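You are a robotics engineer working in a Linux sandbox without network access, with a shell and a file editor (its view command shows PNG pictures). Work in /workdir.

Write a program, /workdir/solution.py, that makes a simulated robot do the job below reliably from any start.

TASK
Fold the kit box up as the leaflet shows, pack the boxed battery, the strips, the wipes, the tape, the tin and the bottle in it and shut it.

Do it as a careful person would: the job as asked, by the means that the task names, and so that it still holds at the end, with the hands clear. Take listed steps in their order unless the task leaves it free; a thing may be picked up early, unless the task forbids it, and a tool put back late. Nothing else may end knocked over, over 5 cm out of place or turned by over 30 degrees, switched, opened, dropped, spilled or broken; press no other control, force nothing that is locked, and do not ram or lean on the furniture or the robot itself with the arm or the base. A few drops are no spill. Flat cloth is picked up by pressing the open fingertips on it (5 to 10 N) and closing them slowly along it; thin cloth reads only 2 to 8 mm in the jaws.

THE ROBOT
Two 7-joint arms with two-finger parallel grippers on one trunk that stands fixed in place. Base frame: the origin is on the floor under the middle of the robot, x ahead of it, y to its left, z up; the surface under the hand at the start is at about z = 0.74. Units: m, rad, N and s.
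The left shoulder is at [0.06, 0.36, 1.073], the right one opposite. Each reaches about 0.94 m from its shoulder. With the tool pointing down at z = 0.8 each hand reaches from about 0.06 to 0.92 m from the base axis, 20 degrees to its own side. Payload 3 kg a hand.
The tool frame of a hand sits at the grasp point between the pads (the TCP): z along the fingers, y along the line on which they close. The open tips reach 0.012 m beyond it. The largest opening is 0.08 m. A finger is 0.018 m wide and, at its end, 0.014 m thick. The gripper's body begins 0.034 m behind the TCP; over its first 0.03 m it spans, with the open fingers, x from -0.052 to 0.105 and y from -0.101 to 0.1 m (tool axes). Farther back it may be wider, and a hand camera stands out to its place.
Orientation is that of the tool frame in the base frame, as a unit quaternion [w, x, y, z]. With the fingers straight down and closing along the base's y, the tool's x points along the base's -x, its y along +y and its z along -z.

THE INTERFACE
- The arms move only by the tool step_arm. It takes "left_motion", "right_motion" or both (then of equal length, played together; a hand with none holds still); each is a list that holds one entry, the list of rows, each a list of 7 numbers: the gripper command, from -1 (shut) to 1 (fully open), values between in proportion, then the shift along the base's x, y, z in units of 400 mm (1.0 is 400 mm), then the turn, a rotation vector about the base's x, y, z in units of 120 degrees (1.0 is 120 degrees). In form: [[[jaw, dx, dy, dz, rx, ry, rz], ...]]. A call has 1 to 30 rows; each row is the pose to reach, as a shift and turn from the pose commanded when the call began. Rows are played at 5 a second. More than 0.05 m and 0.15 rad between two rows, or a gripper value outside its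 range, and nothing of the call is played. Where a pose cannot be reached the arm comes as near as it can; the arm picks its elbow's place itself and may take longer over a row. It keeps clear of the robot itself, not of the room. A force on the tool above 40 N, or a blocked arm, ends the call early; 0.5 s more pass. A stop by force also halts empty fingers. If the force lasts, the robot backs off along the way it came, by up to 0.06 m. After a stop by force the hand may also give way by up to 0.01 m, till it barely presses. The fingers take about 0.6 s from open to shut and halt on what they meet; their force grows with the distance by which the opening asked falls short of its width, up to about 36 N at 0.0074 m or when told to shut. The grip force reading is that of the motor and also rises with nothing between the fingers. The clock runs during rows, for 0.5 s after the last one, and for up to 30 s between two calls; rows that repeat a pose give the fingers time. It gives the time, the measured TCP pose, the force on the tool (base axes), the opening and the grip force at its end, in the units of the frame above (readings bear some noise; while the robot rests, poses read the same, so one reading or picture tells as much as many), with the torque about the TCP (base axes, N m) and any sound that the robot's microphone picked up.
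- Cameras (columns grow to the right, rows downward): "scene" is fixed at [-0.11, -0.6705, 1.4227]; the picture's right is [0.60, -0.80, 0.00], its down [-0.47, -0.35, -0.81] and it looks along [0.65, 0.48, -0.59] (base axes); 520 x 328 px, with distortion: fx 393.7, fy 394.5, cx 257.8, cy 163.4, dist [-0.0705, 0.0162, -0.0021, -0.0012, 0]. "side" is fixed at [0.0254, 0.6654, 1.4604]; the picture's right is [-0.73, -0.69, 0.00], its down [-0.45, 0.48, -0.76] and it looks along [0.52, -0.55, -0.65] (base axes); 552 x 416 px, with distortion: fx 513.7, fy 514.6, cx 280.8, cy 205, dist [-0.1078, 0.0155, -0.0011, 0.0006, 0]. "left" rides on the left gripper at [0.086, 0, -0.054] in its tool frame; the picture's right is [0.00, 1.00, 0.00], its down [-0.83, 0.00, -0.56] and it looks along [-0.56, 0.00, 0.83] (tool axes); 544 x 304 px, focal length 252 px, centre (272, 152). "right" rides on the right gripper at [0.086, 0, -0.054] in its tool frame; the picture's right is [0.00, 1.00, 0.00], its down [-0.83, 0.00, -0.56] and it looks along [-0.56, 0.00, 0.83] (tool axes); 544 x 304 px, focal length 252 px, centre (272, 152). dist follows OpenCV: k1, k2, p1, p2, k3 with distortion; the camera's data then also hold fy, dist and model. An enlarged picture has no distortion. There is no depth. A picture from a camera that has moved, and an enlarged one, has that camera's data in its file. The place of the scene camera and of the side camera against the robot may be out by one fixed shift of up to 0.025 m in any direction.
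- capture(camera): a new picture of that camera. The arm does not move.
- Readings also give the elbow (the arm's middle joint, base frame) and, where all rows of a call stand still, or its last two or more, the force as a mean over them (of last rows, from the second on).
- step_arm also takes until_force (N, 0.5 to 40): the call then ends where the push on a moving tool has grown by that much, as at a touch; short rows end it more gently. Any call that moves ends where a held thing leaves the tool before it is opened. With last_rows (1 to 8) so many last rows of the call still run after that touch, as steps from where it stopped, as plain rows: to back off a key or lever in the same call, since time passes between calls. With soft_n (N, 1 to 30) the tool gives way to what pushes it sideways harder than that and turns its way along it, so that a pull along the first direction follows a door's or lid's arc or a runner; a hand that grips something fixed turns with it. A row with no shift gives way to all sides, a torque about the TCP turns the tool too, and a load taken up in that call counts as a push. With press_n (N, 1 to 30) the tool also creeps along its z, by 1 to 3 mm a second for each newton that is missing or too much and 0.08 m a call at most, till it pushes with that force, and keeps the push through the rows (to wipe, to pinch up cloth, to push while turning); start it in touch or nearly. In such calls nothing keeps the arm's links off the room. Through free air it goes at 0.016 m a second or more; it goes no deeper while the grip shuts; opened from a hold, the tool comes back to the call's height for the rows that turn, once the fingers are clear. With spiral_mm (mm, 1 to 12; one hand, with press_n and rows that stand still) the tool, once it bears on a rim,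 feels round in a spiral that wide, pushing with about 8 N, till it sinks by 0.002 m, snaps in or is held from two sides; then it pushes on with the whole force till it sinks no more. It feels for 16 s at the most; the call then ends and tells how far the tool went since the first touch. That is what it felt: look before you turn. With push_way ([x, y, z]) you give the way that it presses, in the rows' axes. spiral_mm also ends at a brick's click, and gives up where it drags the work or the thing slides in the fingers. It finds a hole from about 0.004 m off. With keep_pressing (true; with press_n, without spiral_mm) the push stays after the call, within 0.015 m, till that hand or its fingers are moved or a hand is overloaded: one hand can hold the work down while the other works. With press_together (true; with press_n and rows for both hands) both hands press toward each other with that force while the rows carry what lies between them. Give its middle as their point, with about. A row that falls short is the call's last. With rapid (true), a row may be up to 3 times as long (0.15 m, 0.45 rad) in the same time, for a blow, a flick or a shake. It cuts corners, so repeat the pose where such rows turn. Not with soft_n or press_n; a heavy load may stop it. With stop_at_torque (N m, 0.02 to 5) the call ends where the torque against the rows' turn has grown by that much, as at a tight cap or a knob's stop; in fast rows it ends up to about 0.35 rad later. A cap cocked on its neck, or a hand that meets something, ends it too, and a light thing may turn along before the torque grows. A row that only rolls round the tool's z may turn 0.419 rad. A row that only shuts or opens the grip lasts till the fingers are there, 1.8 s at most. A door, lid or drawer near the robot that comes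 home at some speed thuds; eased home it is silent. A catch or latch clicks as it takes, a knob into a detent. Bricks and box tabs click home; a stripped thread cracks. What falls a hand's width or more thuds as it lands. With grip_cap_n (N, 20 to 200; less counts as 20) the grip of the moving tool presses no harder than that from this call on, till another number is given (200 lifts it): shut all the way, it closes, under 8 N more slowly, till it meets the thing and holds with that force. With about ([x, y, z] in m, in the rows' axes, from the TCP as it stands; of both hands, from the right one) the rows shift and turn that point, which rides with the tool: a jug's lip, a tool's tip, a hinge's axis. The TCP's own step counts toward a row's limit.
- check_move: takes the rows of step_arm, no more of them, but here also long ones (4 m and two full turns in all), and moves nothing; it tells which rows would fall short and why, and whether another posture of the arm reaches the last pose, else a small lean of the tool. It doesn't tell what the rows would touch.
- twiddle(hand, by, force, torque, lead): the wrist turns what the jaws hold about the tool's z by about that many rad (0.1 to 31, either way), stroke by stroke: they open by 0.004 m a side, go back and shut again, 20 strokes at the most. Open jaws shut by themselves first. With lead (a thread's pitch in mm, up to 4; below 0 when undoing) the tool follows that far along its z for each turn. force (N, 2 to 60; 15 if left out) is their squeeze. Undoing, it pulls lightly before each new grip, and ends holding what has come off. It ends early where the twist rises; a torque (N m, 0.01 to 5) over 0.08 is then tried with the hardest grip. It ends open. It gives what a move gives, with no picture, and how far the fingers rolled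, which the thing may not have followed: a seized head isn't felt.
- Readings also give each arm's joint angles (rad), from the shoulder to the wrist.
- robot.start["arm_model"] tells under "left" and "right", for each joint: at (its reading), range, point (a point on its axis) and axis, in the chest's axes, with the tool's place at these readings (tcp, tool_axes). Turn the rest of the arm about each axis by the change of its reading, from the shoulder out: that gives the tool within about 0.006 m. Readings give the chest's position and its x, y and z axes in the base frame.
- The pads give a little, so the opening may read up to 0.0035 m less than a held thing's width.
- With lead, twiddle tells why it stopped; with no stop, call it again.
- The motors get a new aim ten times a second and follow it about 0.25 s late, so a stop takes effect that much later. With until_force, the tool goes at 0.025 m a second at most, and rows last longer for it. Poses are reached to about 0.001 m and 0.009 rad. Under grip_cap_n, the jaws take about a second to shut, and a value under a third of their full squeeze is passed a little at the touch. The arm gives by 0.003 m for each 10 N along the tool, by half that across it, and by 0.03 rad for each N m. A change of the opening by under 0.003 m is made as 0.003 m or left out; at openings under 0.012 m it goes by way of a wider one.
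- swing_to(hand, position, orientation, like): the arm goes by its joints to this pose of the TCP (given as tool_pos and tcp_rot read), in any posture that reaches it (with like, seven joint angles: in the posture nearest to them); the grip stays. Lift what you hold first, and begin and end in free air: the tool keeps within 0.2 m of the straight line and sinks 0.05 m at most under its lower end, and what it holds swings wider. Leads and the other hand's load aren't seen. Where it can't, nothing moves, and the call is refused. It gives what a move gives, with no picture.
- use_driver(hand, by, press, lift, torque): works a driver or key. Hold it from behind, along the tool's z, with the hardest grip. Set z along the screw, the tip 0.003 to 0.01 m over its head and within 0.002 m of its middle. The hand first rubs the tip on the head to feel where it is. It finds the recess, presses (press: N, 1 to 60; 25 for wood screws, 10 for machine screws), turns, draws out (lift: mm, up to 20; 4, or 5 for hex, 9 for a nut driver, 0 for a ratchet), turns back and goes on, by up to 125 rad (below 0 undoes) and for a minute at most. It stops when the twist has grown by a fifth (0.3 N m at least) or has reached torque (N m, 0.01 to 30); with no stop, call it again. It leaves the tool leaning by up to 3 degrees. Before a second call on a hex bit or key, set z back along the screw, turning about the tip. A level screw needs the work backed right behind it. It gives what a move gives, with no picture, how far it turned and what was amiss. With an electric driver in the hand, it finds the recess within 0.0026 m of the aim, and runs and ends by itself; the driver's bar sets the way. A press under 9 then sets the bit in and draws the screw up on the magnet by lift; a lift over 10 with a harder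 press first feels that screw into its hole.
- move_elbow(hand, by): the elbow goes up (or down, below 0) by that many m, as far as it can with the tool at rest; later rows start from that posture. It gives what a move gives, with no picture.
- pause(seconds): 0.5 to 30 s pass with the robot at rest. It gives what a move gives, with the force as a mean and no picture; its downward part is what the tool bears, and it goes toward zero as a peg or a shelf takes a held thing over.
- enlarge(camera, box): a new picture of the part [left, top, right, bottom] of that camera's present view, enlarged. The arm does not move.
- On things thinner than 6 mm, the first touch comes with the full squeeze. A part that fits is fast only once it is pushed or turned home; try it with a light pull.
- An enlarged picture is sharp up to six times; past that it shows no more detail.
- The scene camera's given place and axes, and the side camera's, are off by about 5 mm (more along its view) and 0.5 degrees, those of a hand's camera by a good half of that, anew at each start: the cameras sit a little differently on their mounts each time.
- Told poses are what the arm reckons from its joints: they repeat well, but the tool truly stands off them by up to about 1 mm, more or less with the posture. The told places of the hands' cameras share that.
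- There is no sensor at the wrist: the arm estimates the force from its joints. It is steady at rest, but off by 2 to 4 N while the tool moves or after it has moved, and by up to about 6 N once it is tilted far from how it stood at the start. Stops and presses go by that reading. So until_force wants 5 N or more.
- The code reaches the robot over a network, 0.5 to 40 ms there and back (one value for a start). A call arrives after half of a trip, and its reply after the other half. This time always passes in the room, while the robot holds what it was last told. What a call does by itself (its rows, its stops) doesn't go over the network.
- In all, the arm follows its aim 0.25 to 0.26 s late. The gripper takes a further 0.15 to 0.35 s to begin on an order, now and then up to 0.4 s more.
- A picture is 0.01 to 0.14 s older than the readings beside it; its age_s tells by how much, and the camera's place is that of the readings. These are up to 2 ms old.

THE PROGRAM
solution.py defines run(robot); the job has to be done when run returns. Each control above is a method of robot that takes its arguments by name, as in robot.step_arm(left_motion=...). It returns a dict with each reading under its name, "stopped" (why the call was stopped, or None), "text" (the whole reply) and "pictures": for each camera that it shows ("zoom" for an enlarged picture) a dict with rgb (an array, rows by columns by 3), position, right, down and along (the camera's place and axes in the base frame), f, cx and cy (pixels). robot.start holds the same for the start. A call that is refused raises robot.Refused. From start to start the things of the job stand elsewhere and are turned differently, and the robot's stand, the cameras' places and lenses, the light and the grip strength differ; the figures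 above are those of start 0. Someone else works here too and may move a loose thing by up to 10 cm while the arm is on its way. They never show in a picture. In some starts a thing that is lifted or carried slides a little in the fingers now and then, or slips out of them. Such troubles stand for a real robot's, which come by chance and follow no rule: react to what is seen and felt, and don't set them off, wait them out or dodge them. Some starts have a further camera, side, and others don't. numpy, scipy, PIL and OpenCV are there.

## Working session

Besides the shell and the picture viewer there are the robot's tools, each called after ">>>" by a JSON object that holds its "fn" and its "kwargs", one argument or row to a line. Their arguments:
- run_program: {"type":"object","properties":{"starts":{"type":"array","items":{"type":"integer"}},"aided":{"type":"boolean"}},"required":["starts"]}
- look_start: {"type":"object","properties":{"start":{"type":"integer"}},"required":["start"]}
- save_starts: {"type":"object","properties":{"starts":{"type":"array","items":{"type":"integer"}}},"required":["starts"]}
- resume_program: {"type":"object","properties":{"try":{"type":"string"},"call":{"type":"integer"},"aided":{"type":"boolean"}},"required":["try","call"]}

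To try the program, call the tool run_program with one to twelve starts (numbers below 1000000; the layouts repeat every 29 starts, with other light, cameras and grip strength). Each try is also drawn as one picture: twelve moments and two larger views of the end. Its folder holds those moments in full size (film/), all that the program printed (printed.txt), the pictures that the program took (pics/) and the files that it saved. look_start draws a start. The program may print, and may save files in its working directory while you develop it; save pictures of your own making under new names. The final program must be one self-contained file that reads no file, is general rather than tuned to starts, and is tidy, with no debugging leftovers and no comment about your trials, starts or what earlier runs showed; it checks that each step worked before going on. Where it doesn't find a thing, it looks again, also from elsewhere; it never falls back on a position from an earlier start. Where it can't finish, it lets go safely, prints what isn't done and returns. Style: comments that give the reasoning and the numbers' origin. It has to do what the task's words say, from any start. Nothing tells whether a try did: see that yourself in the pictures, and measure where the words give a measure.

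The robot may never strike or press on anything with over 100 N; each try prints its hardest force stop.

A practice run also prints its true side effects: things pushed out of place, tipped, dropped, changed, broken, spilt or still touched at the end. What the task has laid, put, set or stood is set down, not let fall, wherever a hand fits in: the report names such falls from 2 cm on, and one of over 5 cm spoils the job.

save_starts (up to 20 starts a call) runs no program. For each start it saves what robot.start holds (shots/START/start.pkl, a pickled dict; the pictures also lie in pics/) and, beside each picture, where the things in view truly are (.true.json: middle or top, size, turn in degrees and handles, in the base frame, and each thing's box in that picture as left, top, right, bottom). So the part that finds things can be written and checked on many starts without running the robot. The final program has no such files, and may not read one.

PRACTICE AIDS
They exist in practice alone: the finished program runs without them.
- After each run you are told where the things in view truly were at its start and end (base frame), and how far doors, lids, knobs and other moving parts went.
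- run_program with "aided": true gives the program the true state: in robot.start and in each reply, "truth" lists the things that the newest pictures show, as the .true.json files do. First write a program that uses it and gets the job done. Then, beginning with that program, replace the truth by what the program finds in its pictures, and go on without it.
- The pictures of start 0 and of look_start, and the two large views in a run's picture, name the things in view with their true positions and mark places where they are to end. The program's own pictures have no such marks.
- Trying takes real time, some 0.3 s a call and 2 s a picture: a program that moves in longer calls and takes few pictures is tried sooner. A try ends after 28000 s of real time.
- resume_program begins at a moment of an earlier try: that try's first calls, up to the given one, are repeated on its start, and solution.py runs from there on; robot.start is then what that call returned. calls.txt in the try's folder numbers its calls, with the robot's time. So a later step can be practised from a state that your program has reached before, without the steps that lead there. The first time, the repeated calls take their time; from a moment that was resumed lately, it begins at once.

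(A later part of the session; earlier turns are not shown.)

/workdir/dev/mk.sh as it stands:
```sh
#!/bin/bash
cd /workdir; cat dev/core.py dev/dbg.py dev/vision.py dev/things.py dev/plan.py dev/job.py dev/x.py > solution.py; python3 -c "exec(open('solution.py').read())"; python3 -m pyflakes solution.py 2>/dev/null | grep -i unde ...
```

```bash
cd /workdir; sed -n 780,991p dev/job.py; cat dev/dbg.py
```

```text
        room.append(np.linalg.norm(places[:, None, :2] - others[None, :, :2], axis=2).min(1) - 25)
        costs = np.linalg.norm(places - spot.middle, axis=1) / 100 + 2 * np.maximum(length / 2 - np.min(room, 0), 0)
        best, raised = (55, None, None), {**self.folds, 'back': max(33, self.folds.get('back', 0))}
        for k in np.argsort(costs)[:250]:
            for yaw in ((0,) if name in ROUND else (0, 90)) * bool(costs[k] < best[0] - 0.5):
                cost = costs[k] + self.choose_grasp(name, Spot(places[k], yaw, 1), raised).cost
                best = (cost, k, yaw) if cost < best[0] else best
        _, k, yaw = best
        if k is None:
            self.misses.append(goal.origin)
            raise Upset(f'there is no room to put the {name} aside')
        log('aside', name, places[k], yaw, best[0])  # DEV
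        grasp = self.pick(name)
        camera = bearing(self.choose_grasp(name, Spot(places[k], yaw, 1)).R[:, 0])
        camera += (90 if camera % 360 < 180 else -90) * (grasp.width != ITEMS[name][1])
        self.set_down(name, grasp, places[k], turn(UP, camera - bearing(grasp.R[:, 0])) @ grasp.R, 14)

    def in_place(self, name):
        """Within the room that the other items leave it; after three tries, anywhere clear of the wings and the flap will do."""
        spot, (u, v, along) = self.items[name], SLOTS[name]
        if self.attempt > 2:
            return (abs(self.box.local(item_points(name, spot)) - (0, 4, 0)) < (99, 82, 48)).all()
        askew = abs(wrap(spot.yaw - self.box.yaw - along, 180)) * (name not in ROUND)
        return np.linalg.norm(self.box.local(spot.middle)[:2] - (u, v)) < 8 and askew < 8

    def pack(self, name):
        if name not in self.items:
            self.seek(name)
        # What has fallen into the box is taken up again and set down.
        if self.in_place(name) and (name not in self.dropped or self.attempt > 3):
            return
        grasp = self.choose_grasp(name, self.items[name])
        if grasp.cost > 55 and self.in_tray(name):
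            return
        if not grasp.plain:
            self.put_aside(name, self.box)
        grasp = self.pick(name)
        if not grasp.plain:
            raise Upset(f'the {name} has moved to an awkward place')
        u, v, along = SLOTS[name]
        middle = self.box.point([u, v, CARD + ITEMS[name][2] / 2])
        poses = [self.box.pose([u, v, CARD + GRIP_HEIGHT], attitude(camera)) for camera in {along, -along}]
        # Of the two ways round, the hand takes the one that its wrist has room for and that keeps its camera off the lid.
        lid = box_points(self.box, self.folds)
        self.set_down(name, grasp, middle, min(poses, key=lambda pose: abs(wrist_roll(grasp.hand, pose))
                                               + 140 * (gap_to(lid, pose, hand_blocks(0)[4:]) < 3))[1], 5)
        view = self.view(grasp.hand)
        spots = [s for s in find_item(view, name, self.items[name].middle[2] - ITEMS[name][2] / 2, middle, 20) if s.score > 0.55]
        item_seen(self, name, spots, view)  # DEV
        self.items[name] = spots[0] if spots else self.items[name]
        if not self.in_place(name):
            raise Upset(f'the {name} is not in its place')

    def count_items(self):
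        """A last look into the tray. What isn't seen there is sought on the table, and has to be packed again."""
        views = self.inspect()
        for name in ITEMS:
            spots = [s for view in views for s in find_item(view, name, TABLE + CARD, self.items[name].middle, 20) if s.score > 0.4]
            log('count', name, [round(s.score, 2) for s in spots])  # DEV
            if not spots:
                with contextlib.suppress(Upset):
                    self.seek(name)
            if not self.in_tray(name):
                self.done.remove(name)

    # ------------------------------------------------------------ shutting

    def shut(self):
        """B brings the lid over and holds it; F tucks the flap in behind the inner wall and presses the lid home."""
        arms, F, B = self.arms, self.F, self.B
        R, toe, heel, flap = attitude(-90, 45, -90), TIP - [9, 0, 0], TIP + [9, 0, 0], min(self.folds['flap'], 80)

        def behind(back, w, camera=90, lean=40):
            """The shut fingers' leading edge against the back wall, at the height w."""
            Q = attitude(camera, lean, 90)
            lead = (block((-9, 9), (-13, 13), (0,)) @ Q[1]).max()
            return self.box.pose([0, 90.5 + 45 * cos(back) + lead, w], Q)

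        def tucking(lid, flap, off=0):
            def along(a):
                return np.array([0, cos(a), sin(a)])
            p = [0, 89, 51.5] + 168 * along(90 + lid) + 26 * along(90 + lid + flap) + (1.5 + off) * along(lid + flap)
            return self.box.pose(p, attitude(-90, 25, -90), toe)

        # The wings pass over the ears only while the back wall is upright, so that is pushed up first, by itself.
        back, lid = self.folds['back'], self.folds['lid'] + 4
        way = [self.on_lid(slope - lid, lid, 152, attitude(90, 40, 90), [-9, 0, 0]) for slope in np.arange(max(back + lid - 14, 12), 90, 7)]
        back = max(back - 8, 82 - lid)
        way += [behind(a, max(28, 50 * sin(a) - 14)) for a in np.linspace(back, 90, 8)]
        p, Q = self.box.unpose(way[0])
        self.hover({F: ((0, -110), R, 0), B: (p + [0, 30, 0], Q, 0)}, max(220, self.top() + 30))
        self.check()
        at = self.box.pose
        # F is a stop before the front wall, or B's push would slide the box.
        self.descend(F, [0, -100, 45], R, toe)
        arms.move(F, at([0, -91, 45], R, toe), step=3)
        self.descend(B, p + [0, 30, 0], Q)
        arms.move(B, *way[:-8], way[-8], step=11)  # DEV
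        show(self, 'slid down', B, F); allangles(self)  # DEV
        arms.move(B, *way[-7:], step=11)  # DEV
        #F arms.move(B, *way, step=11)
        show(self, 'upright', B, F); allangles(self)  # DEV
        # B's fingers stay there, as the stop for F's push, while its palm turns over the lid and brings it down.
        arms.move(B, *[behind(90, 38, 90 - 15 * k, 40 - 2 * k) for k in range(7)], twist=4)
        show(self, 'turned', B, F); allangles(self)  # DEV
        arms.move(B, *[behind(90, w, 0, lean) for w, lean in ((38, 20), (38, 10), (34, 0))], twist=3, step=3)
        show(self, 'palm', B, F); allangles(self)  # DEV
        arms.move(F, at([0, -115, 48], R, toe), tucking(72, flap, 30), step=15)
        arms.move(F, tucking(72, flap, 5), step=8)
        arms.move(F, *[tucking(*state) for state in ((72, flap), (72, max(flap, 85)), (72, 95), (73, 106), (75, 106), (77.5, 104))], step=2)
        show(self, 'tucked', F, B)  # DEV
        arms.move(B, behind(90, 24, 0, 0), step=3)
        show(self, 'follow', B, F)  # DEV
        p, Q = self.tip(F)
        arms.move(F, at(p + [0, -20, 4], Q), step=5)
        arms.move(F, at(p + [0, -20, 45], Q), at([0, -62, 98], Q, heel), step=15)
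        show(self, 'off flap', F, B)  # DEV
        arms.move(F, *[at([0, -66, h], Q, heel) for h in (80, 53)], step=2.5)
        show(self, 'pressed', F, B)  # DEV
        arms.pause(5)
        p, R = self.tip(B)
        arms.move(B, at(p + [0, 8, 45], R), at(p + [0, 80, 100], R), step=20)
        arms.move(F, at([0, -66, 62], Q, heel), step=3)
        self.folds.update(GUESSES['lid'][0])
        self.stand_back()
        arms.pause(5)
        if not self.is_shut():
            raise Upset('the lid has not stayed shut')

    def is_shut(self):
        slope, likeness = lid_slope(self.inspect(*GUESSES['lid']), self.box)
        log('lid slope', slope, round(likeness, 2))  # DEV
        return likeness > 0.8 and slope > 178

    # ------------------------------------------------------------ the whole

    def let_go(self):
        """Sets down what a hand still holds and takes both hands clear."""
        arms = self.arms
        for hand in HANDS:
            arms.aim[hand] = arms.pose(hand)
            name = self.held.get(hand)
            if name and arms.holds(hand):
                p, R = self.items[name].middle + UP * (GRIP_HEIGHT - ITEMS[name][2] / 2), arms.pose(hand)[1]
                self.travel(hand, np.r_[p[:2], TABLE + 72], R)
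                self.lower(hand, p + UP * 9 * abs(R[2, 0]) - R @ TIP, R)
            elif name:
                del self.items[name]
                self.dropped.add(name)
            if arms.jaw[hand] < arms.opening(hand) - 0.7:
                arms.move(hand, opening=min(arms.opening(hand) + (10 if name else 30), 80), may_stop=True)
            self.held.pop(hand, None)
        # The arm that reaches farther lies over the other one, so it rises first.
        for hand in sorted(HANDS, key=lambda h: -arms.pose(h)[0][0]):
            # A wrist at the end of its range rolls back on the way, or it could follow no move at all.
            (p, R), back = arms.pose(hand), np.clip(arms.rolled(hand), -138, 138) - arms.rolled(hand)
            with contextlib.suppress(Upset):
                arms.move(hand, *[(p + UP * 30 * k, turn(UP, back * k) @ R) for k in (1 / 3, 1)], step=8, free=True, may_stop=True)

    def step(self, name):
        """Does one step. After an upset, it first looks at what has come of the last attempt."""
        if name == 'survey':
            return self.survey()
        if self.attempt and name == 'lid' and self.is_shut():
            return
        if self.attempt and name in PANELS and name not in GUESSES:
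            self.measure(name)
        elif self.attempt and name != 'lid':
            self.inspect(*GUESSES.get(name, ()))
        if name not in ITEMS or name == 'battery' or self.attempt:
            self.make_room()
        if name in ITEMS:
            self.pack(name)
        elif name.endswith(('side', 'ear', 'wing')):
            {'side': self.fold_side, 'ear': self.fold_ear, 'wing': self.fold_wing}[name.split()[-1]](name)
        else:
            {'front': self.fold_front, 'flap': self.fold_flap, 'back': self.fold_back, 'count': self.count_items, 'lid': self.shut}[name]()

    def work(self):
        """Goes through the steps in their order, with six attempts at each."""
        attempts = collections.Counter()
        while len(self.done) < len(STEPS):
            name = next(name for name in STEPS if name not in self.done)
            self.attempt = attempts[name]
            attempts[name] += 1
            try:
                log(f'==== {name} #{self.robot.n} t={self.arms.last["clock"]:.0f}')  # DEV
                if self.attempt:
                    self.let_go()
                self.step(name)
                self.done.append(name)
                self.misses, self.arms.cramped = [], 0
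            except (Upset, self.robot.Refused, ValueError) as why:
                log('!!!! UPSET', repr(why)[:110], [f.name for f in traceback.extract_tb(why.__traceback__)[2:]])  # DEV
                if 'out of reach' in str(why) and name in PANELS:
                    self.misses.append(self.box.origin)
                if self.attempt >= 5:
                    return self.give_up(why)

    def give_up(self, why):
        with contextlib.suppress(Upset, self.robot.Refused):
            self.let_go()
        with contextlib.suppress(Upset, self.robot.Refused):
            self.arms.go({hand: [(np.r_[p[:2], max(p[2], TABLE + 260)], R)] for hand, (p, R) in self.arms.aim.items()})
        print(f'Stopped because {why}. Not done:', ', '.join(name for name in STEPS if name not in self.done))


STEPS = ('survey', 'near side', 'far side', 'near front ear', 'far front ear', 'near back ear', 'far back ear', 'front', 'flap',
         'near wing', 'far wing', 'back', *ITEMS, 'count', 'lid')
GUESSES = {'front': [dict(front=a, top=b, inner=c) for a, b, c in ((89.5, 88, 92), (78, 35, 60), (52, 52, 45), (50, 25, 5), (22, 22, 18), (20, 5, 0), (6, 4, 0))],
           'back': [dict(back=a, lid=b) for a, b in ((30, 3), (45, 3), (14, 22), (15, 0), (0, 0))],
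           'lid': (dict(back=88, lid=92, flap=88), dict(back=75, lid=57, flap=70), dict(back=60, lid=30), dict(back=30, lid=3))}
import pickle, copy, time, traceback
from PIL import Image
def log(*a):
    with open('log.txt','a') as f: print(*a,file=f)
SH={'lid flap':'flap','right lid wing':'Rwing','left lid wing':'Lwing','lid':'lid','left front ear':'LFe','right front ear':'RFe','left back ear':'LBe','right back ear':'RBe','back wall':'back','left side':'Ls','right side':'Rs','front wall':'front','wall top':'top','inner wall':'inner'}
def things(r):
    t=r.get('truth') or []
    return t['things'] if isinstance(t,dict) else t
def tr(r):
    o={}
    for x in things(r):
        n=x['name']
        if n=='kit box': o['box']=(x['centre'],x['yaw'],x['tilt'])
        elif 'now' in x and n.startswith('kit box'): o[SH[n[8:]]]=x['now']
    return o
def freeze(v):
    if isinstance(v,(Frame,Leaflet)): return ('@obj',type(v).__name__,copy.deepcopy(v.__dict__))
    if isinstance(v,Spot): return ('@spot',tuple(v))
    if isinstance(v,dict): return {k:freeze(x) for k,x in v.items()}
    return v if isinstance(v,np.ndarray) and v.size>100 else copy.deepcopy(v)
def thaw(v):
    if isinstance(v,tuple) and v and isinstance(v[0],str) and v[0]=='@obj':
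        o=object.__new__(globals()[v[1]]); o.__dict__.update(v[2]); return o
    if isinstance(v,tuple) and v and isinstance(v[0],str) and v[0]=='@spot': return Spot(*v[1])
    if isinstance(v,dict): return {k:thaw(x) for k,x in v.items()}
    return copy.deepcopy(v)
class Spy:
    """counts calls, keeps the newest reply and the program state before each call"""
    def __init__(s,robot,n0=0,states=None):
        s._r=robot; s.n=n0; s.start=robot.start; s.Refused=robot.Refused; s.reply=robot.start; s.states=states or {}; s.job=None; s.known={}; s.pics=[]
    def mark(s):
        if s.job is not None:
            a=s.job.arms
            s.states[s.n]=dict(arms=copy.deepcopy(dict(aim=a.aim,jaw=a.jaw,unsure=a.unsure,clicks=a.clicks,cramped=a.cramped,last={k:v for k,v in a.last.items() if k not in('pictures','arm_model','truth')})),job=freeze({k:v for k,v in s.job.__dict__.items() if k not in('arms','robot')}))
    def __getattr__(s,name):
        f=getattr(s._r,name)
        def call(**kw):
            s.mark(); r=f(**kw); s.n+=1
            if name=='check_move': return r
            s.reply=r
            s.known.update({x['name']:dict(x,n=s.n) for x in things(r)})
            if r.get('stopped') and 'as much as was asked' not in r['stopped']: log(f'   #{s.n} STOP',r['stopped'][:160])
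            for l in r.get('text','').split('\n'):
                if any(w in l.lower() for w in('sound','heard','short','click','thud','out of reach')): log(f'   #{s.n} {l[:220]}')
            return r
        return call
    def dump(s):
        s.mark(); pickle.dump(s.states,open('states.pkl','wb')); pickle.dump(s.pics,open('views.pkl','wb'))
def keep(job,picture,hand):
    spy=job.robot
    spy.pics.append(dict(n=spy.n,picture=dict(picture,rgb=np.array(picture['rgb'],np.uint8)),hand=hand,reading={k:v for k,v in job.arms.last.items() if k not in('pictures','arm_model','truth')},truth=things(spy.reply),mount=job.mounts[hand].copy(),folds=dict(job.folds),box=freeze(getattr(job,'box',None))))
LAST={}
def show(job,tag,*hands):
    a=job.arms; spy=a.robot; t=tr(spy.reply); s=f"#{spy.n} {tag}: t={a.last['clock']:.0f} "
    for h in hands:
        p,R=job.box.unpose(a.pose(h)); F=job.box.axes.T@a.force(h)
        s+=f"{h[0]}({p[0]:.1f},{p[1]:.1f},{p[2]:.1f}) F({F[0]:.0f},{F[1]:.0f},{F[2]:.0f}) op{a.opening(h):.1f} "
    bx=t.pop('box',None)
    if bx:
        d=job.box.local(np.array(bx[0])*1000); e=wrap(bx[1]-job.box.yaw)
        if np.hypot(*d[:2])>1.5 or abs(e)>1 or bx[2]: s+=f"off({d[0]:.0f},{d[1]:.0f},{e:.0f}d,tilt{bx[2]}) "
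    s+=' '.join(f'{k}={v:.0f}' for k,v in t.items() if abs(v-LAST.get(k,0))>1.5); LAST.update({k:v for k,v in t.items() if abs(v-LAST.get(k,0))>1.5})
    log(s+probe(job))
PROBE=[True]
def probe(job):
    a=job.arms; pl,pr=a.aim['left'][0],a.aim['right'][0]; d=(pr-pl)*[1,1,0]; out=''
    if not PROBE[0] or np.linalg.norm(d)>330: return ''
    ax=job.box.axes
    for nm,e in (('u',ax[:,0]),('v',ax[:,1])):
        if abs(e@d)<40: continue
        e=e*np.sign(e@d)
        rows=[[float(np.clip(a.jaw['left']/40-1,-1,1)),*[float(x) for x in e*3*k/400],0,0,0] for k in range(1,11)]
        try: t=job.robot.check_move(left_motion=[rows])['text']
        except Exception as x: return ' probe? '+repr(x)[:80]
        m=re.search(r'row (\d+)[^;]*other arm',t)
        if m: out+=f' MARGIN {nm}<{3*int(m.group(1))}'
    return out
def true_frame(r):
    """box pose from the truth, yaw refined with the pivots of parts hinged on the floor"""
    T={x['name']:x for x in things(r)}; b=T['kit box']; c=np.array(b['centre'][:2])*1000; yaw=b['yaw']
    P={'left side':(-106.5,0),'right side':(106.5,0),'front wall':(0,-89),'back wall':(0,89)}
    num=0; den=1/0.29**2
    for n,q in P.items():
        x=T.get('kit box '+n)
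        if x:
            d=np.array(x['pivot'][:2])*1000-c; e=(np.degrees(np.arctan2(d[1],d[0])-np.arctan2(q[1],q[0]))-yaw+180)%360-180
            w=(np.hypot(*q)*np.pi/180/0.41)**2; num+=w*e; den+=w
    yaw+=num/den
    return Frame(c[0],c[1],yaw,mirror=abs((yaw+180)%360-180)<90)
def true_folds(ts,mirror):
    o={}
    for x in ts:
        if 'now' in x and x['name'].startswith('kit box'):
            n=x['name'][8:].replace('lid ','').replace('wall top','top').replace(' wall','')
            o[n.replace('right','far' if mirror else 'near').replace('left','near' if mirror else 'far')]=x['now']
    return o
def seen(job,tag,fit,views):
    spy=job.robot; s=f"#{spy.n} {tag} share {fit.share:.2f} +-{fit.unsure:.1f} moved {np.round(job.box.local(fit.place.origin)[:2],1).tolist()},{wrap(fit.place.yaw-job.box.yaw):.1f}"
    ts=[x for x in spy.known.values() if x['n']>spy.n-len(views)]; tf=true_folds(ts,job.box.mirror)
    if any(x['name']=='kit box' for x in ts):
        T=true_frame({'truth':ts}); s+=f" err {np.round(T.local(fit.place.origin)[:2],1).tolist()},{wrap(fit.place.yaw-T.yaw):.1f}"
    if tag=='inspect': s+=' '+' '.join(f"{k}={v:.0f}"+(f"/{tf[k]:.0f}" if k in tf else '') for k,v in fit.folds.items() if abs(v-job.folds.get(k,0))>1.5 or abs(v-tf.get(k,v))>3)
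    log(s)
def item_seen(job,name,spots,view):
    x=job.robot.known.get('boxed battery' if name=='battery' else name)
    log('  seen',name,[(round(s.score,2),np.round(s.middle-np.array(x['centre'])*1000,1).tolist() if x else s.middle.round().tolist(),round(wrap(s.yaw-x['yaw'],180)) if x and name not in ROUND else 0) for s in spots],(job.box.local(np.array(x['centre'])*1000).round().tolist(),x['tilt']) if x else '')
def sheet(ims,name,cols=3):
    ims=list(ims)
    if not ims: return
    while len(ims)%cols and len(ims)>cols: ims.append(ims[0]*0)
    Image.fromarray(np.vstack([np.hstack(ims[i:i+cols]) for i in range(0,len(ims),cols)])).save(name)
def harness(robot,body,resume=None):
    n0,states=0,None
    if resume:
        states={k:v for k,v in pickle.load(open(f'/workdir/runs/{resume[0]}/states.pkl','rb')).items() if k<=resume[1]}; n0=resume[1]
    spy=Spy(robot,n0,states)
    if resume: spy.start={**states[n0]['arms']['last'],**robot.start}
    job=Job(spy)
    if resume:
        st=copy.deepcopy(states[n0]); a=job.arms; a.aim,a.jaw,a.unsure,a.clicks=[st['arms'][k] for k in('aim','jaw','unsure','clicks')]; job.__dict__.update(thaw(st['job']))
    spy.job=job
    try: body(job)
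    except Exception: log(traceback.format_exc())
    finally: spy.dump()
def zoom(job,name,centre,half=110,cam='scene'):
    pic=job.robot.capture(camera=cam)['pictures'][cam]
    q=np.column_stack([pic[k] for k in('right','down','along')]).T@(job.box.point(centre)-np.array(pic['position'])*1000)
    x,y=pic['cx']+pic['f']*q[0]/q[2],pic['cy']+pic['f']*q[1]/q[2]; h=half*pic['f']/q[2]
    z=job.robot.enlarge(camera=cam,box=[int(x-1.3*h),int(y-h),int(x+1.3*h),int(y+h)])['pictures']['zoom']
    Image.fromarray(np.uint8(z['rgb'])).save(name+'.png')
def allangles(job):
    log('    ',{SH[n[8:]]:(x['now'],x['n']) for n,x in job.robot.known.items() if 'now' in x and n.startswith('kit box') and x['n']>=job.robot.n-2})
```

```bash
cd /workdir; bash dev/mk.sh; cat dev/mock.py; time python3 dev/mock.py 0 4 22; grep -n '====' runs/075_start298/log.txt | tail -12; cat dev/lg.sh
```

```text
05:06:43
"""offline smoke test: kinematic robot, faked vision"""
import sys,os
os.chdir('/workdir/tmp')
src=open('/workdir/solution.py').read(); exec(compile(src,'solution.py','exec'))
LAY=pickle.load(open('/workdir/tmp/lay.pkl','rb'))
class Mock:
    class Refused(Exception): pass
    def __init__(s):
        s.P={'left':[np.array([651.,215,1034]),attitude(180),80.],'right':[np.array([489.,-343,1034]),attitude(180),80.]}; s.t=0; s.start=s.r(); s.worst=0
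    def r(s,text=''):
        o=dict(clock=s.t,stopped=None,text=text,pictures={'left':0,'right':0})
        for h,(p,R,g) in s.P.items():
            q=Rotation.from_matrix(R).as_quat(); o.update({h+'_tool_pos':list(p/1000),h+'_tcp_rot':[q[3],*q[:3]],h+'_opening':g/1000,h+'_finger_force':16,h+'_wrist_force':list(-J.holding*(p[2]<762)) if 'J' in globals() else [0,0,0],h+'_ft_torque':[0,0,0],h+'_joint angles':[0]*6+[(wrist_roll(h,(p,R))*(1 if h=='left' else -1)-45)*DEG]})
        return o
    def step_arm(s,**k):
        rec={}
        for h in HANDS:
            if h+'_motion' not in k: continue
            rec[h]=[]
            rows=np.array(k[h+'_motion'][0]); assert 1<=len(rows)<=30 and abs(rows).max()<=1,rows
            p0,R0,_=s.P[h]; pp,RR=p0,R0
            for row in rows:
                p,R=p0+row[1:4]*400,Rotation.from_rotvec(row[4:]*120*DEG).as_matrix()@R0
                if np.linalg.norm(p-pp)>50 or Rotation.from_matrix(R@RR.T).magnitude()>0.15+0.269*(abs(R[:,2]@RR[:,2])>0.99999): raise AssertionError(('row too long',np.linalg.norm(p-pp),Rotation.from_matrix(R@RR.T).magnitude()))
                pp,RR=p,R; rec[h].append((p,R))
                if 'until_force' in k and k['until_force']==7 and False: break
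            g=(row[0]+1)*40
            if g<1 and 'grip_cap_n' in k:
                near=[n for n,sp in J.items.items() if np.linalg.norm(sp.middle-p)<25]
                g=ITEMS[near[0]][int(abs(wrap(bearing(R[:,0])-J.items[near[0]].yaw,180))<45)] if near else 2.6
            elif g<1 and s.P[h][2]>1 and J.held.get(h) or g<1 and 2<s.P[h][2]<3: g=s.P[h][2]
            s.P[h]=[p+UP*(2.9 if k.get('until_force')==7 else 0),R,g]; n=len(rows)
        s.t+=0.5+0.2*n
        for i in range(n): TRACK.append((J.done[-1] if J.done else '',{h:rec[h][i] if h in rec else (s.P[h][0],s.P[h][1]) for h in HANDS}))
        return s.r('heard: click, click')
    def pause(s,seconds): s.t+=seconds; return s.r()
    def capture(s,camera): return s.r()
Job.view=lambda s,h:None
def fit_box(views,place,folds,slack,*a,**k): return Fit(place,dict(folds),1,0.3,0 if 0 not in [folds.get(n,1) for n in slack if slack[n]>5] else 9)
def seen(*a): pass
def lid_slope(*a): return 180,1
def item_seen(*a): pass
def find_clutter(*a): return np.empty((0,3))
def find_item(view,name,level,near=None,*a,**k): return [Spot(np.array(near),J.items[name].yaw,0.9)]
def log(*a):
    t=' '.join(map(str,a))
    if '!!!!' in t or 'Traceback' in t or '-v' in sys.argv and t[0]!='#': print(t)
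for s in [int(a) for a in sys.argv[1:] if a[0]!='-']:
    o,yaw,c,a,edge,items=LAY[s]; f=c-heading(a)[:2]*96.5
    search_box=lambda *a:Frame(*o[:2],yaw)
    find_table_edge=lambda *_:edge
    find_leaflet=lambda *_:Leaflet(f-heading(a+90)[:2]*224,f+heading(a+90)[:2]*224,740)
    agree=lambda views,name,*_:J.items.get(name) or Spot(*items.get(name,(np.array([600.,450,749]),0,1)))
    TRACK=[]; R=Mock(); spy=Spy(R); J=Job(spy); t0=time.time()
    J.work(); print(s,'done',len(J.done),'of',len(STEPS),'t=%.0f'%R.t,'calls',spy.n,'cpu %.0f'%(time.time()-t0))
    pickle.dump(TRACK,open(f'/workdir/tmp/track{s}.pkl','wb'))
0 done 20 of 20 t=827 calls 400 cpu 9
4 done 20 of 20 t=824 calls 398 cpu 9
22 done 20 of 20 t=863 calls 421 cpu 9
201:==== strips #446 t=788
209:==== wipes #463 t=815
217:==== tape #481 t=844
225:==== tin #498 t=870
233:==== bottle #516 t=896
241:==== count #533 t=923
251:==== lid #537 t=932
261:==== lid #553 t=972
272:==== lid #570 t=1005
280:==== lid #583 t=1031
294:==== lid #611 t=1095
308:==== lid #640 t=1159
#!/bin/bash
# lg.sh RUN START [from-pattern]
f=$(ls -d /workdir/runs/$1_start$2*|head -1)/log.txt
grep -v '^ *[~^]*$' $f | grep -v '^  File\|^    \|^Traceback' | { if [ -n "$3" ]; then sed -n "/$3/,\$p"; else cat; fi; } | grep -v '^survey\|^ *[0-9-].*])' | cut -c1-190
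grep -A1 '^  File' $f | tail -5 | grep '^  File' | sed 's/.*line //' | tr '\n' ' '; echo
real	0m26.946s
user	0m23.480s
sys	0m2.583s
```

```bash
cd /workdir; cat dev/vision.py
```

```text
# ---------------------------------------------------------------- the blank

def both_ways(half):
    """A panel that is symmetric about the v axis, from the corners on its +u side."""
    return half + [(-u, v) for u, v in half[::-1]]


def make_panels():
    """name: (parent, point on the crease, heading from the crease to the free edge, flat outline)."""
    panels = {
        'floor': (None, None, None, both_ways([(106.5, -89), (106.5, 89)])),
        'front': ('floor', (0, -89), -90, both_ways([(107, -139), (107, -89)])),
        'top': ('front', (0, -139), -90, both_ways([(103.3, -146), (103.3, -139)])),
        'inner': ('top', (0, -146), -90, both_ways([(41, -194.3), (43, -197.3), (73, -197.3), (75, -194.3), (101.3, -194.3), (103.3, -146)])),
        'back': ('floor', (0, 89), 90, both_ways([(106, 89), (106, 139)])),
        'lid': ('back', (0, 139), 90, both_ways([(102.7, 139), (102.7, 307)])),
        'flap': ('lid', (0, 307), 90, both_ways([(97.5, 307), (85.5, 348.2)]))}
    for s, end in ((1, 'near'), (-1, 'far')):
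        def side(*corners):
            return [(s * u, v) for u, v in corners[::s]]
        panels[end + ' side'] = ('floor', (s * 106.5, 0), 90 - s * 90,
                                 side((106.5, -85.7), (156.5, -85.7), (156.5, 85.7), (106.5, 85.7)))
        panels[end + ' front ear'] = (end + ' side', (0, -85.7), -90,
                                      side((109.5, -145.7), (144.5, -145.7), (154.5, -125.5), (154.5, -85.7), (109.5, -85.7)))
        panels[end + ' back ear'] = (end + ' side', (0, 85.7), 90,
                                     side((109.5, 85.7), (154.5, 85.7), (154.5, 123), (144.5, 143), (109.5, 143)))
        panels[end + ' wing'] = ('lid', (s * 102, 0), 90 - s * 90,
                                 side((102, 146), (111, 147), (121, 154), (136, 175.5), (143.8, 191.5), (143.8, 284.5), (102, 300)))
    return panels


PANELS = make_panels()


def rim_samples(outline, spacing=7.0):
    """Points along an anticlockwise outline (corners left out) and the outline's direction there."""
    points, ways = [], []
    for a, b in zip(np.array(outline, float), np.roll(outline, -1, 0)):
        length = np.linalg.norm(b - a)
        n = max(1, int(length / spacing))
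        points += [np.r_[a + (b - a) * (k + 0.5) / n, 0] for k in range(n)]
        ways += [np.r_[(b - a) / length, 0]] * n
    return np.array(points), np.array(ways)


RIMS = {name: rim_samples(panel[3]) for name, panel in PANELS.items()}
CORNERS = {name: np.array([(u, v, 0.0) for u, v in panel[3]]) for name, panel in PANELS.items()}


def unfold(place, folds):
    """Rotation and offset that take each flat panel's middle plane to the base frame."""
    frames = {}
    for name, (parent, crease, out, _) in PANELS.items():
        if parent is None:
            frames[name] = place.axes, place.point([0, 0, CARD / 2])
            continue
        R, t = frames[parent]
        fold, crease = turn(heading(out - 90), folds.get(name, 0)), np.r_[crease, 0.0]
        frames[name] = R @ fold, t + R @ (crease - fold @ crease)
    return frames


def solids(place, folds):
    """The corners of each panel's two faces, in the base frame."""
    return [np.vstack([CORNERS[name] + [0, 0, w] for w in (-CARD / 2, CARD / 2)]) @ R.T + t
            for name, (R, t) in unfold(place, folds).items()]


# ---------------------------------------------------------------- pictures

class View:
    """One picture of a hand's camera, balanced so that the grey table reads 1 in each colour."""

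    def __init__(self, picture, hand, mount, robot_parts):
        self.hand, self.f = hand, picture['f']
        self.middle = np.array([picture['cx'], picture['cy']]) - 0.5
        self.told = np.array(picture['position']) * 1000, np.column_stack([picture[k] for k in ('right', 'down', 'along')])
        self.mount(mount)
        self.colours = None
        rgb = cv2.GaussianBlur(np.array(picture['rgb'], np.float32), (0, 0), 0.7)
        self.free = self.cover(robot_parts, grow=4) == 0
        # The grey fingers give the light's cast roughly: their cooler half, as card close by tints them.
        own, pixels = rgb[::2, ::2][~self.free[::2, ::2]], rgb[::3, ::3][self.free[::3, ::3]]
        own, pixels = own[own.mean(1) >= np.median(own.mean(1))], pixels[(pixels.mean(1) > 45) & (pixels.mean(1) < 190)]
        own = own / own.mean(1, keepdims=True)
        grey = 110 * np.median(own[own[:, 0] - own[:, 2] <= np.median(own[:, 0] - own[:, 2])], 0)
        for spread in (0.2, 0.15):
            plain = pixels[np.ptp(pixels / grey, axis=1) < spread * (pixels / grey).mean(1)]
            grey = np.median(plain, 0) if len(plain) > 50 else grey
        self.rgb = rgb / grey
        r, g, b = cv2.split(self.rgb)
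        self.light = (r + g + b) / 3
        self.warmth = r - b
        self.green = (g - (r + b) / 2) / (self.light + 0.1)
        self.card = (self.warmth > 0.2 * (self.light + 0.1)) & (self.warmth < 0.8 * self.light) & (abs(self.green) < 0.12)

    def mount(self, error):
        """Takes out the camera's error on its mount: a shift (mm) and a turn (degrees) in its own axes."""
        place, axes = self.told
        self.place, self.axes = place + axes @ error[:3], axes @ turn(error[3:], 1)

    def depth(self, points):
        return (points - self.place) @ self.axes[:, 2]

    def pixel(self, points):
        q = (points - self.place) @ self.axes
        return self.middle + self.f * q[..., :2] / np.maximum(q[..., 2:], 5)

    def ground(self, pixels, z):
        ray = np.concatenate([(pixels - self.middle) / self.f, np.ones(np.shape(pixels)[:-1] + (1,))], -1) @ self.axes.T
        return self.place + ray * (z - self.place[2]) / np.minimum(ray[..., 2:], -0.05)

    def cover(self, bodies, grow=0):
        """Where convex bodies (each given by its corners) lie in the picture."""
        mask = np.zeros((int(self.middle[1] * 2 + 1), int(self.middle[0] * 2 + 1)), np.uint8)
        for corners in bodies:
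            d = self.depth(corners) - 15
            ahead, behind = corners[d > 0], corners[d <= 0]
            if len(ahead) and len(behind):
                share = (d[d > 0, None] / (d[d > 0, None] - d[None, d <= 0]))[..., None]
                ahead = np.vstack([ahead, (ahead[:, None] * (1 - share) + behind[None] * share).reshape(-1, 3)])
            if len(ahead):
                cv2.fillConvexPoly(mask, cv2.convexHull(np.int32(self.pixel(ahead) * 8)), 1, shift=3)
        return cv2.dilate(mask, np.ones((2 * grow + 1,) * 2, np.uint8))

    @staticmethod
    def read(image, pixels):
        """The image's values at these pixels (rows by columns by 2), 0 outside it."""
        return cv2.remap(np.float32(image), np.float32(pixels), None, cv2.INTER_LINEAR)

    def plan(self, image, xs, ys, z):
        """The image as seen from above on the level z: rows along x, columns along y."""
        return self.read(image, self.pixel(np.stack([*np.meshgrid(xs, ys, indexing='ij'), np.full((len(xs), len(ys)), z)], -1)))


def outline_matches(view, place, folds, reach):
    """Pairs points of the box's outline with the card's edge in the picture, up to `reach` pixels off."""
    frames, names, local, points, ways, outward = unfold(place, folds), [], [], [], [], []
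    for name, (R, t) in frames.items():
        rim, way = RIMS[name]
        out = np.cross(way, [0, 0, 1]) @ R.T
        sight = view.place - (rim @ R.T + t)
        # The outline is that of the face turned to the camera. Cut edges are dark, unless they face up into the light.
        face = np.sign(sight @ R[:, 2]) * np.where((out[:, 2] > 0.5) & ((sight * out).sum(1) > 0), -1, 1)
        rim = rim + np.outer(face, [0, 0, CARD / 2])
        names += [name] * len(rim)
        local.append(rim), points.append(rim @ R.T + t), ways.append(way @ R.T), outward.append(out)
    names, local, points, ways, outward = np.array(names), *map(np.vstack, (local, points, ways, outward))
    at = view.pixel(points)
    normal = (view.pixel(points + ways) - at) @ [[0, -1], [1, 0]]
    normal *= np.sign(((view.pixel(points + outward) - at) * normal).sum(1, keepdims=True))
    normal /= np.linalg.norm(normal, axis=1, keepdims=True) + 1e-9
    steps = np.arange(-reach - 3, reach + 3.1, 0.5)
    lines = at[:, None] + steps[:, None] * normal[:, None]
    # Only edges against the table count: 4 to 9 mm farther out, the box must have ended.
    beyond = at[:, None] + (np.array([4.0, 6.5, 9])[:, None] * view.f / np.maximum(view.depth(points), 40)[:, None, None] + 1) * normal[:, None]
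    free = view.read(view.free, lines) > 0.99
    seen = (view.read(view.cover(solids(place, folds)), beyond).max(1) == 0) & (view.depth(points) > 40)
    seen &= free[:, abs(steps) <= 3].all(1)
    warmth, card = view.read(view.warmth, lines), view.read(view.card, lines) > 0.5
    drop = (warmth[:, :-4] - warmth[:, 4:])[:, 4:-4]
    valid = card[:, :-12] & ~card[:, 12:] & free[:, :-12] & free[:, 12:]
    steps = steps[6:-6]
    k = np.argmax(drop * valid * (1 - 0.5 * abs(steps) / reach), 1)
    rows = np.arange(len(k))
    found = seen & valid[rows, k] & (drop[rows, k] > 0.06)
    share = np.maximum(drop - 0.5 * drop[rows, k, None], 0) * (abs(steps - steps[k, None]) <= 2) + 1e-9
    edge = at + normal * ((share * steps).sum(1) / share.sum(1))[:, None]
    # The card is known to about 0.6 mm, which close by counts for more than the picture's one pixel.
    normal /= np.hypot(1, 0.6 * view.f / np.maximum(view.depth(points), 40))[:, None]
    return dict(names=names[found], local=local[found], edge=edge[found], normal=normal[found], seen=names[seen])


def misses(view, match, frames):
    """How far, in pixels, each matched point of the outline lies from its edge."""
    points = np.empty_like(match['local'])
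    for name, (R, t) in frames.items():
        mine = match['names'] == name
        points[mine] = match['local'][mine] @ R.T + t
    return ((view.pixel(points) - match['edge']) * match['normal']).sum(1)


def fit_box(views, place, folds, slack, mounts=None, reaches=(14, 8, 4, 3), off=40):
    """Fits the box's place, the folds named in `slack` (each with its spread in degrees) and, if given, the mounts."""
    loose, hands = list(slack), list(mounts or ())
    start = np.r_[place.origin[:2], place.yaw, [folds.get(name, 0) for name in loose], np.zeros(6 * len(hands))]
    spread = np.r_[off, off, off / 3, [slack[name] for name in loose], [2, 2, 3, 0.3, 0.3, 0.3] * len(hands)]

    def model(x):
        for k, hand in enumerate(hands):
            mounts[hand] = x[3 + len(loose) + 6 * k:][:6]
        for view in views if hands else ():
            view.mount(mounts[view.hand])
        return Frame(*x[:3], place.mirror), {**folds, **dict(zip(loose, x[3:]))}

    def residuals(x):
        frames = unfold(*model(x))
        return np.concatenate([misses(view, match, frames) for view, match in zip(views, matches)])

    x = start.copy()
    for reach in reaches:
        matches = [outline_matches(view, *model(x), reach) for view in views]
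        r = residuals(x)
        J = np.column_stack([(residuals(x + 0.1 * e) - r) / 0.1 for e in np.eye(len(x))])
        step = np.zeros(len(x))
        for scale in (reach, reach / 2, reach / 4, reach / 4):
            # Neighbouring points share their errors, so each counts as if it were 2 pixels unsure.
            weight = 0.25 / (1 + ((r + J @ step) / scale) ** 2) ** 2
            H = J.T * weight @ J + np.diag(spread ** -2)
            step = np.linalg.solve(H, (start - x) / spread ** 2 - J.T * weight @ r)
        x += step
    matches, unsure = [outline_matches(view, *model(x), reaches[-1]) for view in views], np.sqrt(np.diag(np.linalg.inv(H)))
    share = (abs(residuals(x)) < 1.5).sum() / max(sum(len(match['seen']) for match in matches), 30)
    misfit = sum(((view.cover(solids(*model(x))) > 0) != view.card)[view.free].sum() for view in views)
    return Fit(*model(x), share, max(*unsure[:2], 2 * unsure[2]), misfit)


# The share of the outline that is found, the place's uncertainty in mm, and the pixels that box and card don't have in common.
Fit = collections.namedtuple('Fit', 'place folds share unsure misfit')


def search_box(views, place, folds, yaws):
    """The place, anywhere on the table, where the box's shape covers the most card and the least else."""
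    cell, z = 8.0, place.origin[2]
    xs, ys, n = np.arange(-300, 1500, cell), np.arange(-1000, 1000, cell), 60
    plans = [view.plan(np.where(view.card, 1, -1) * view.free, xs, ys, z) for view in views]
    best = (-np.inf, place)
    for yaw in yaws:
        bodies, score = solids(Frame(*place.origin[:2], yaw, place.mirror), folds), 0
        for view, plan in zip(views, plans):
            shape = np.zeros((2 * n + 1,) * 2, np.float32)
            for corners in bodies:
                shadow = view.place + (corners - view.place) * (view.place[2] - z) / np.maximum(view.place[2] - corners[:, 2:], 20)
                cv2.fillConvexPoly(shape, cv2.convexHull(np.int32(((shadow - place.origin)[:, 1::-1] / cell + n) * 8)), 1, shift=3)
            score = score + cv2.matchTemplate(plan, shape, cv2.TM_CCORR)
        i, j = np.unravel_index(score.argmax(), score.shape)
        best = max(best, (score[i, j], Frame(xs[i + n], ys[j + n], yaw, place.mirror)), key=lambda b: b[0])
    return best[1]


def lid_slope(views, place):
    """A lid that is nearly shut lies within the box's outline, but its print shows its height to two cameras.

    Answers with the slope (180 is level) at which the print lies alike in both pictures, and how alike that is.
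    """
    print_on_lid, best = block(np.arange(-90, 91, 1.5), np.arange(200, 300, 1.5), (-CARD / 2,)), (-1, 0)
    for slope in np.arange(160, 186, 0.5):
        R, t = unfold(place, dict(back=88, lid=slope - 88))['lid']
        pixels = [view.pixel(print_on_lid @ R.T + t)[None] for view in views]
        free = np.all([view.read(view.free, at) > 0.99 for view, at in zip(views, pixels)], 0)
        if free.mean() > 0.3:
            best = max(best, (np.corrcoef([view.read(view.light, at)[free] for view, at in zip(views, pixels)])[0, 1], slope))
    return best[::-1]
```

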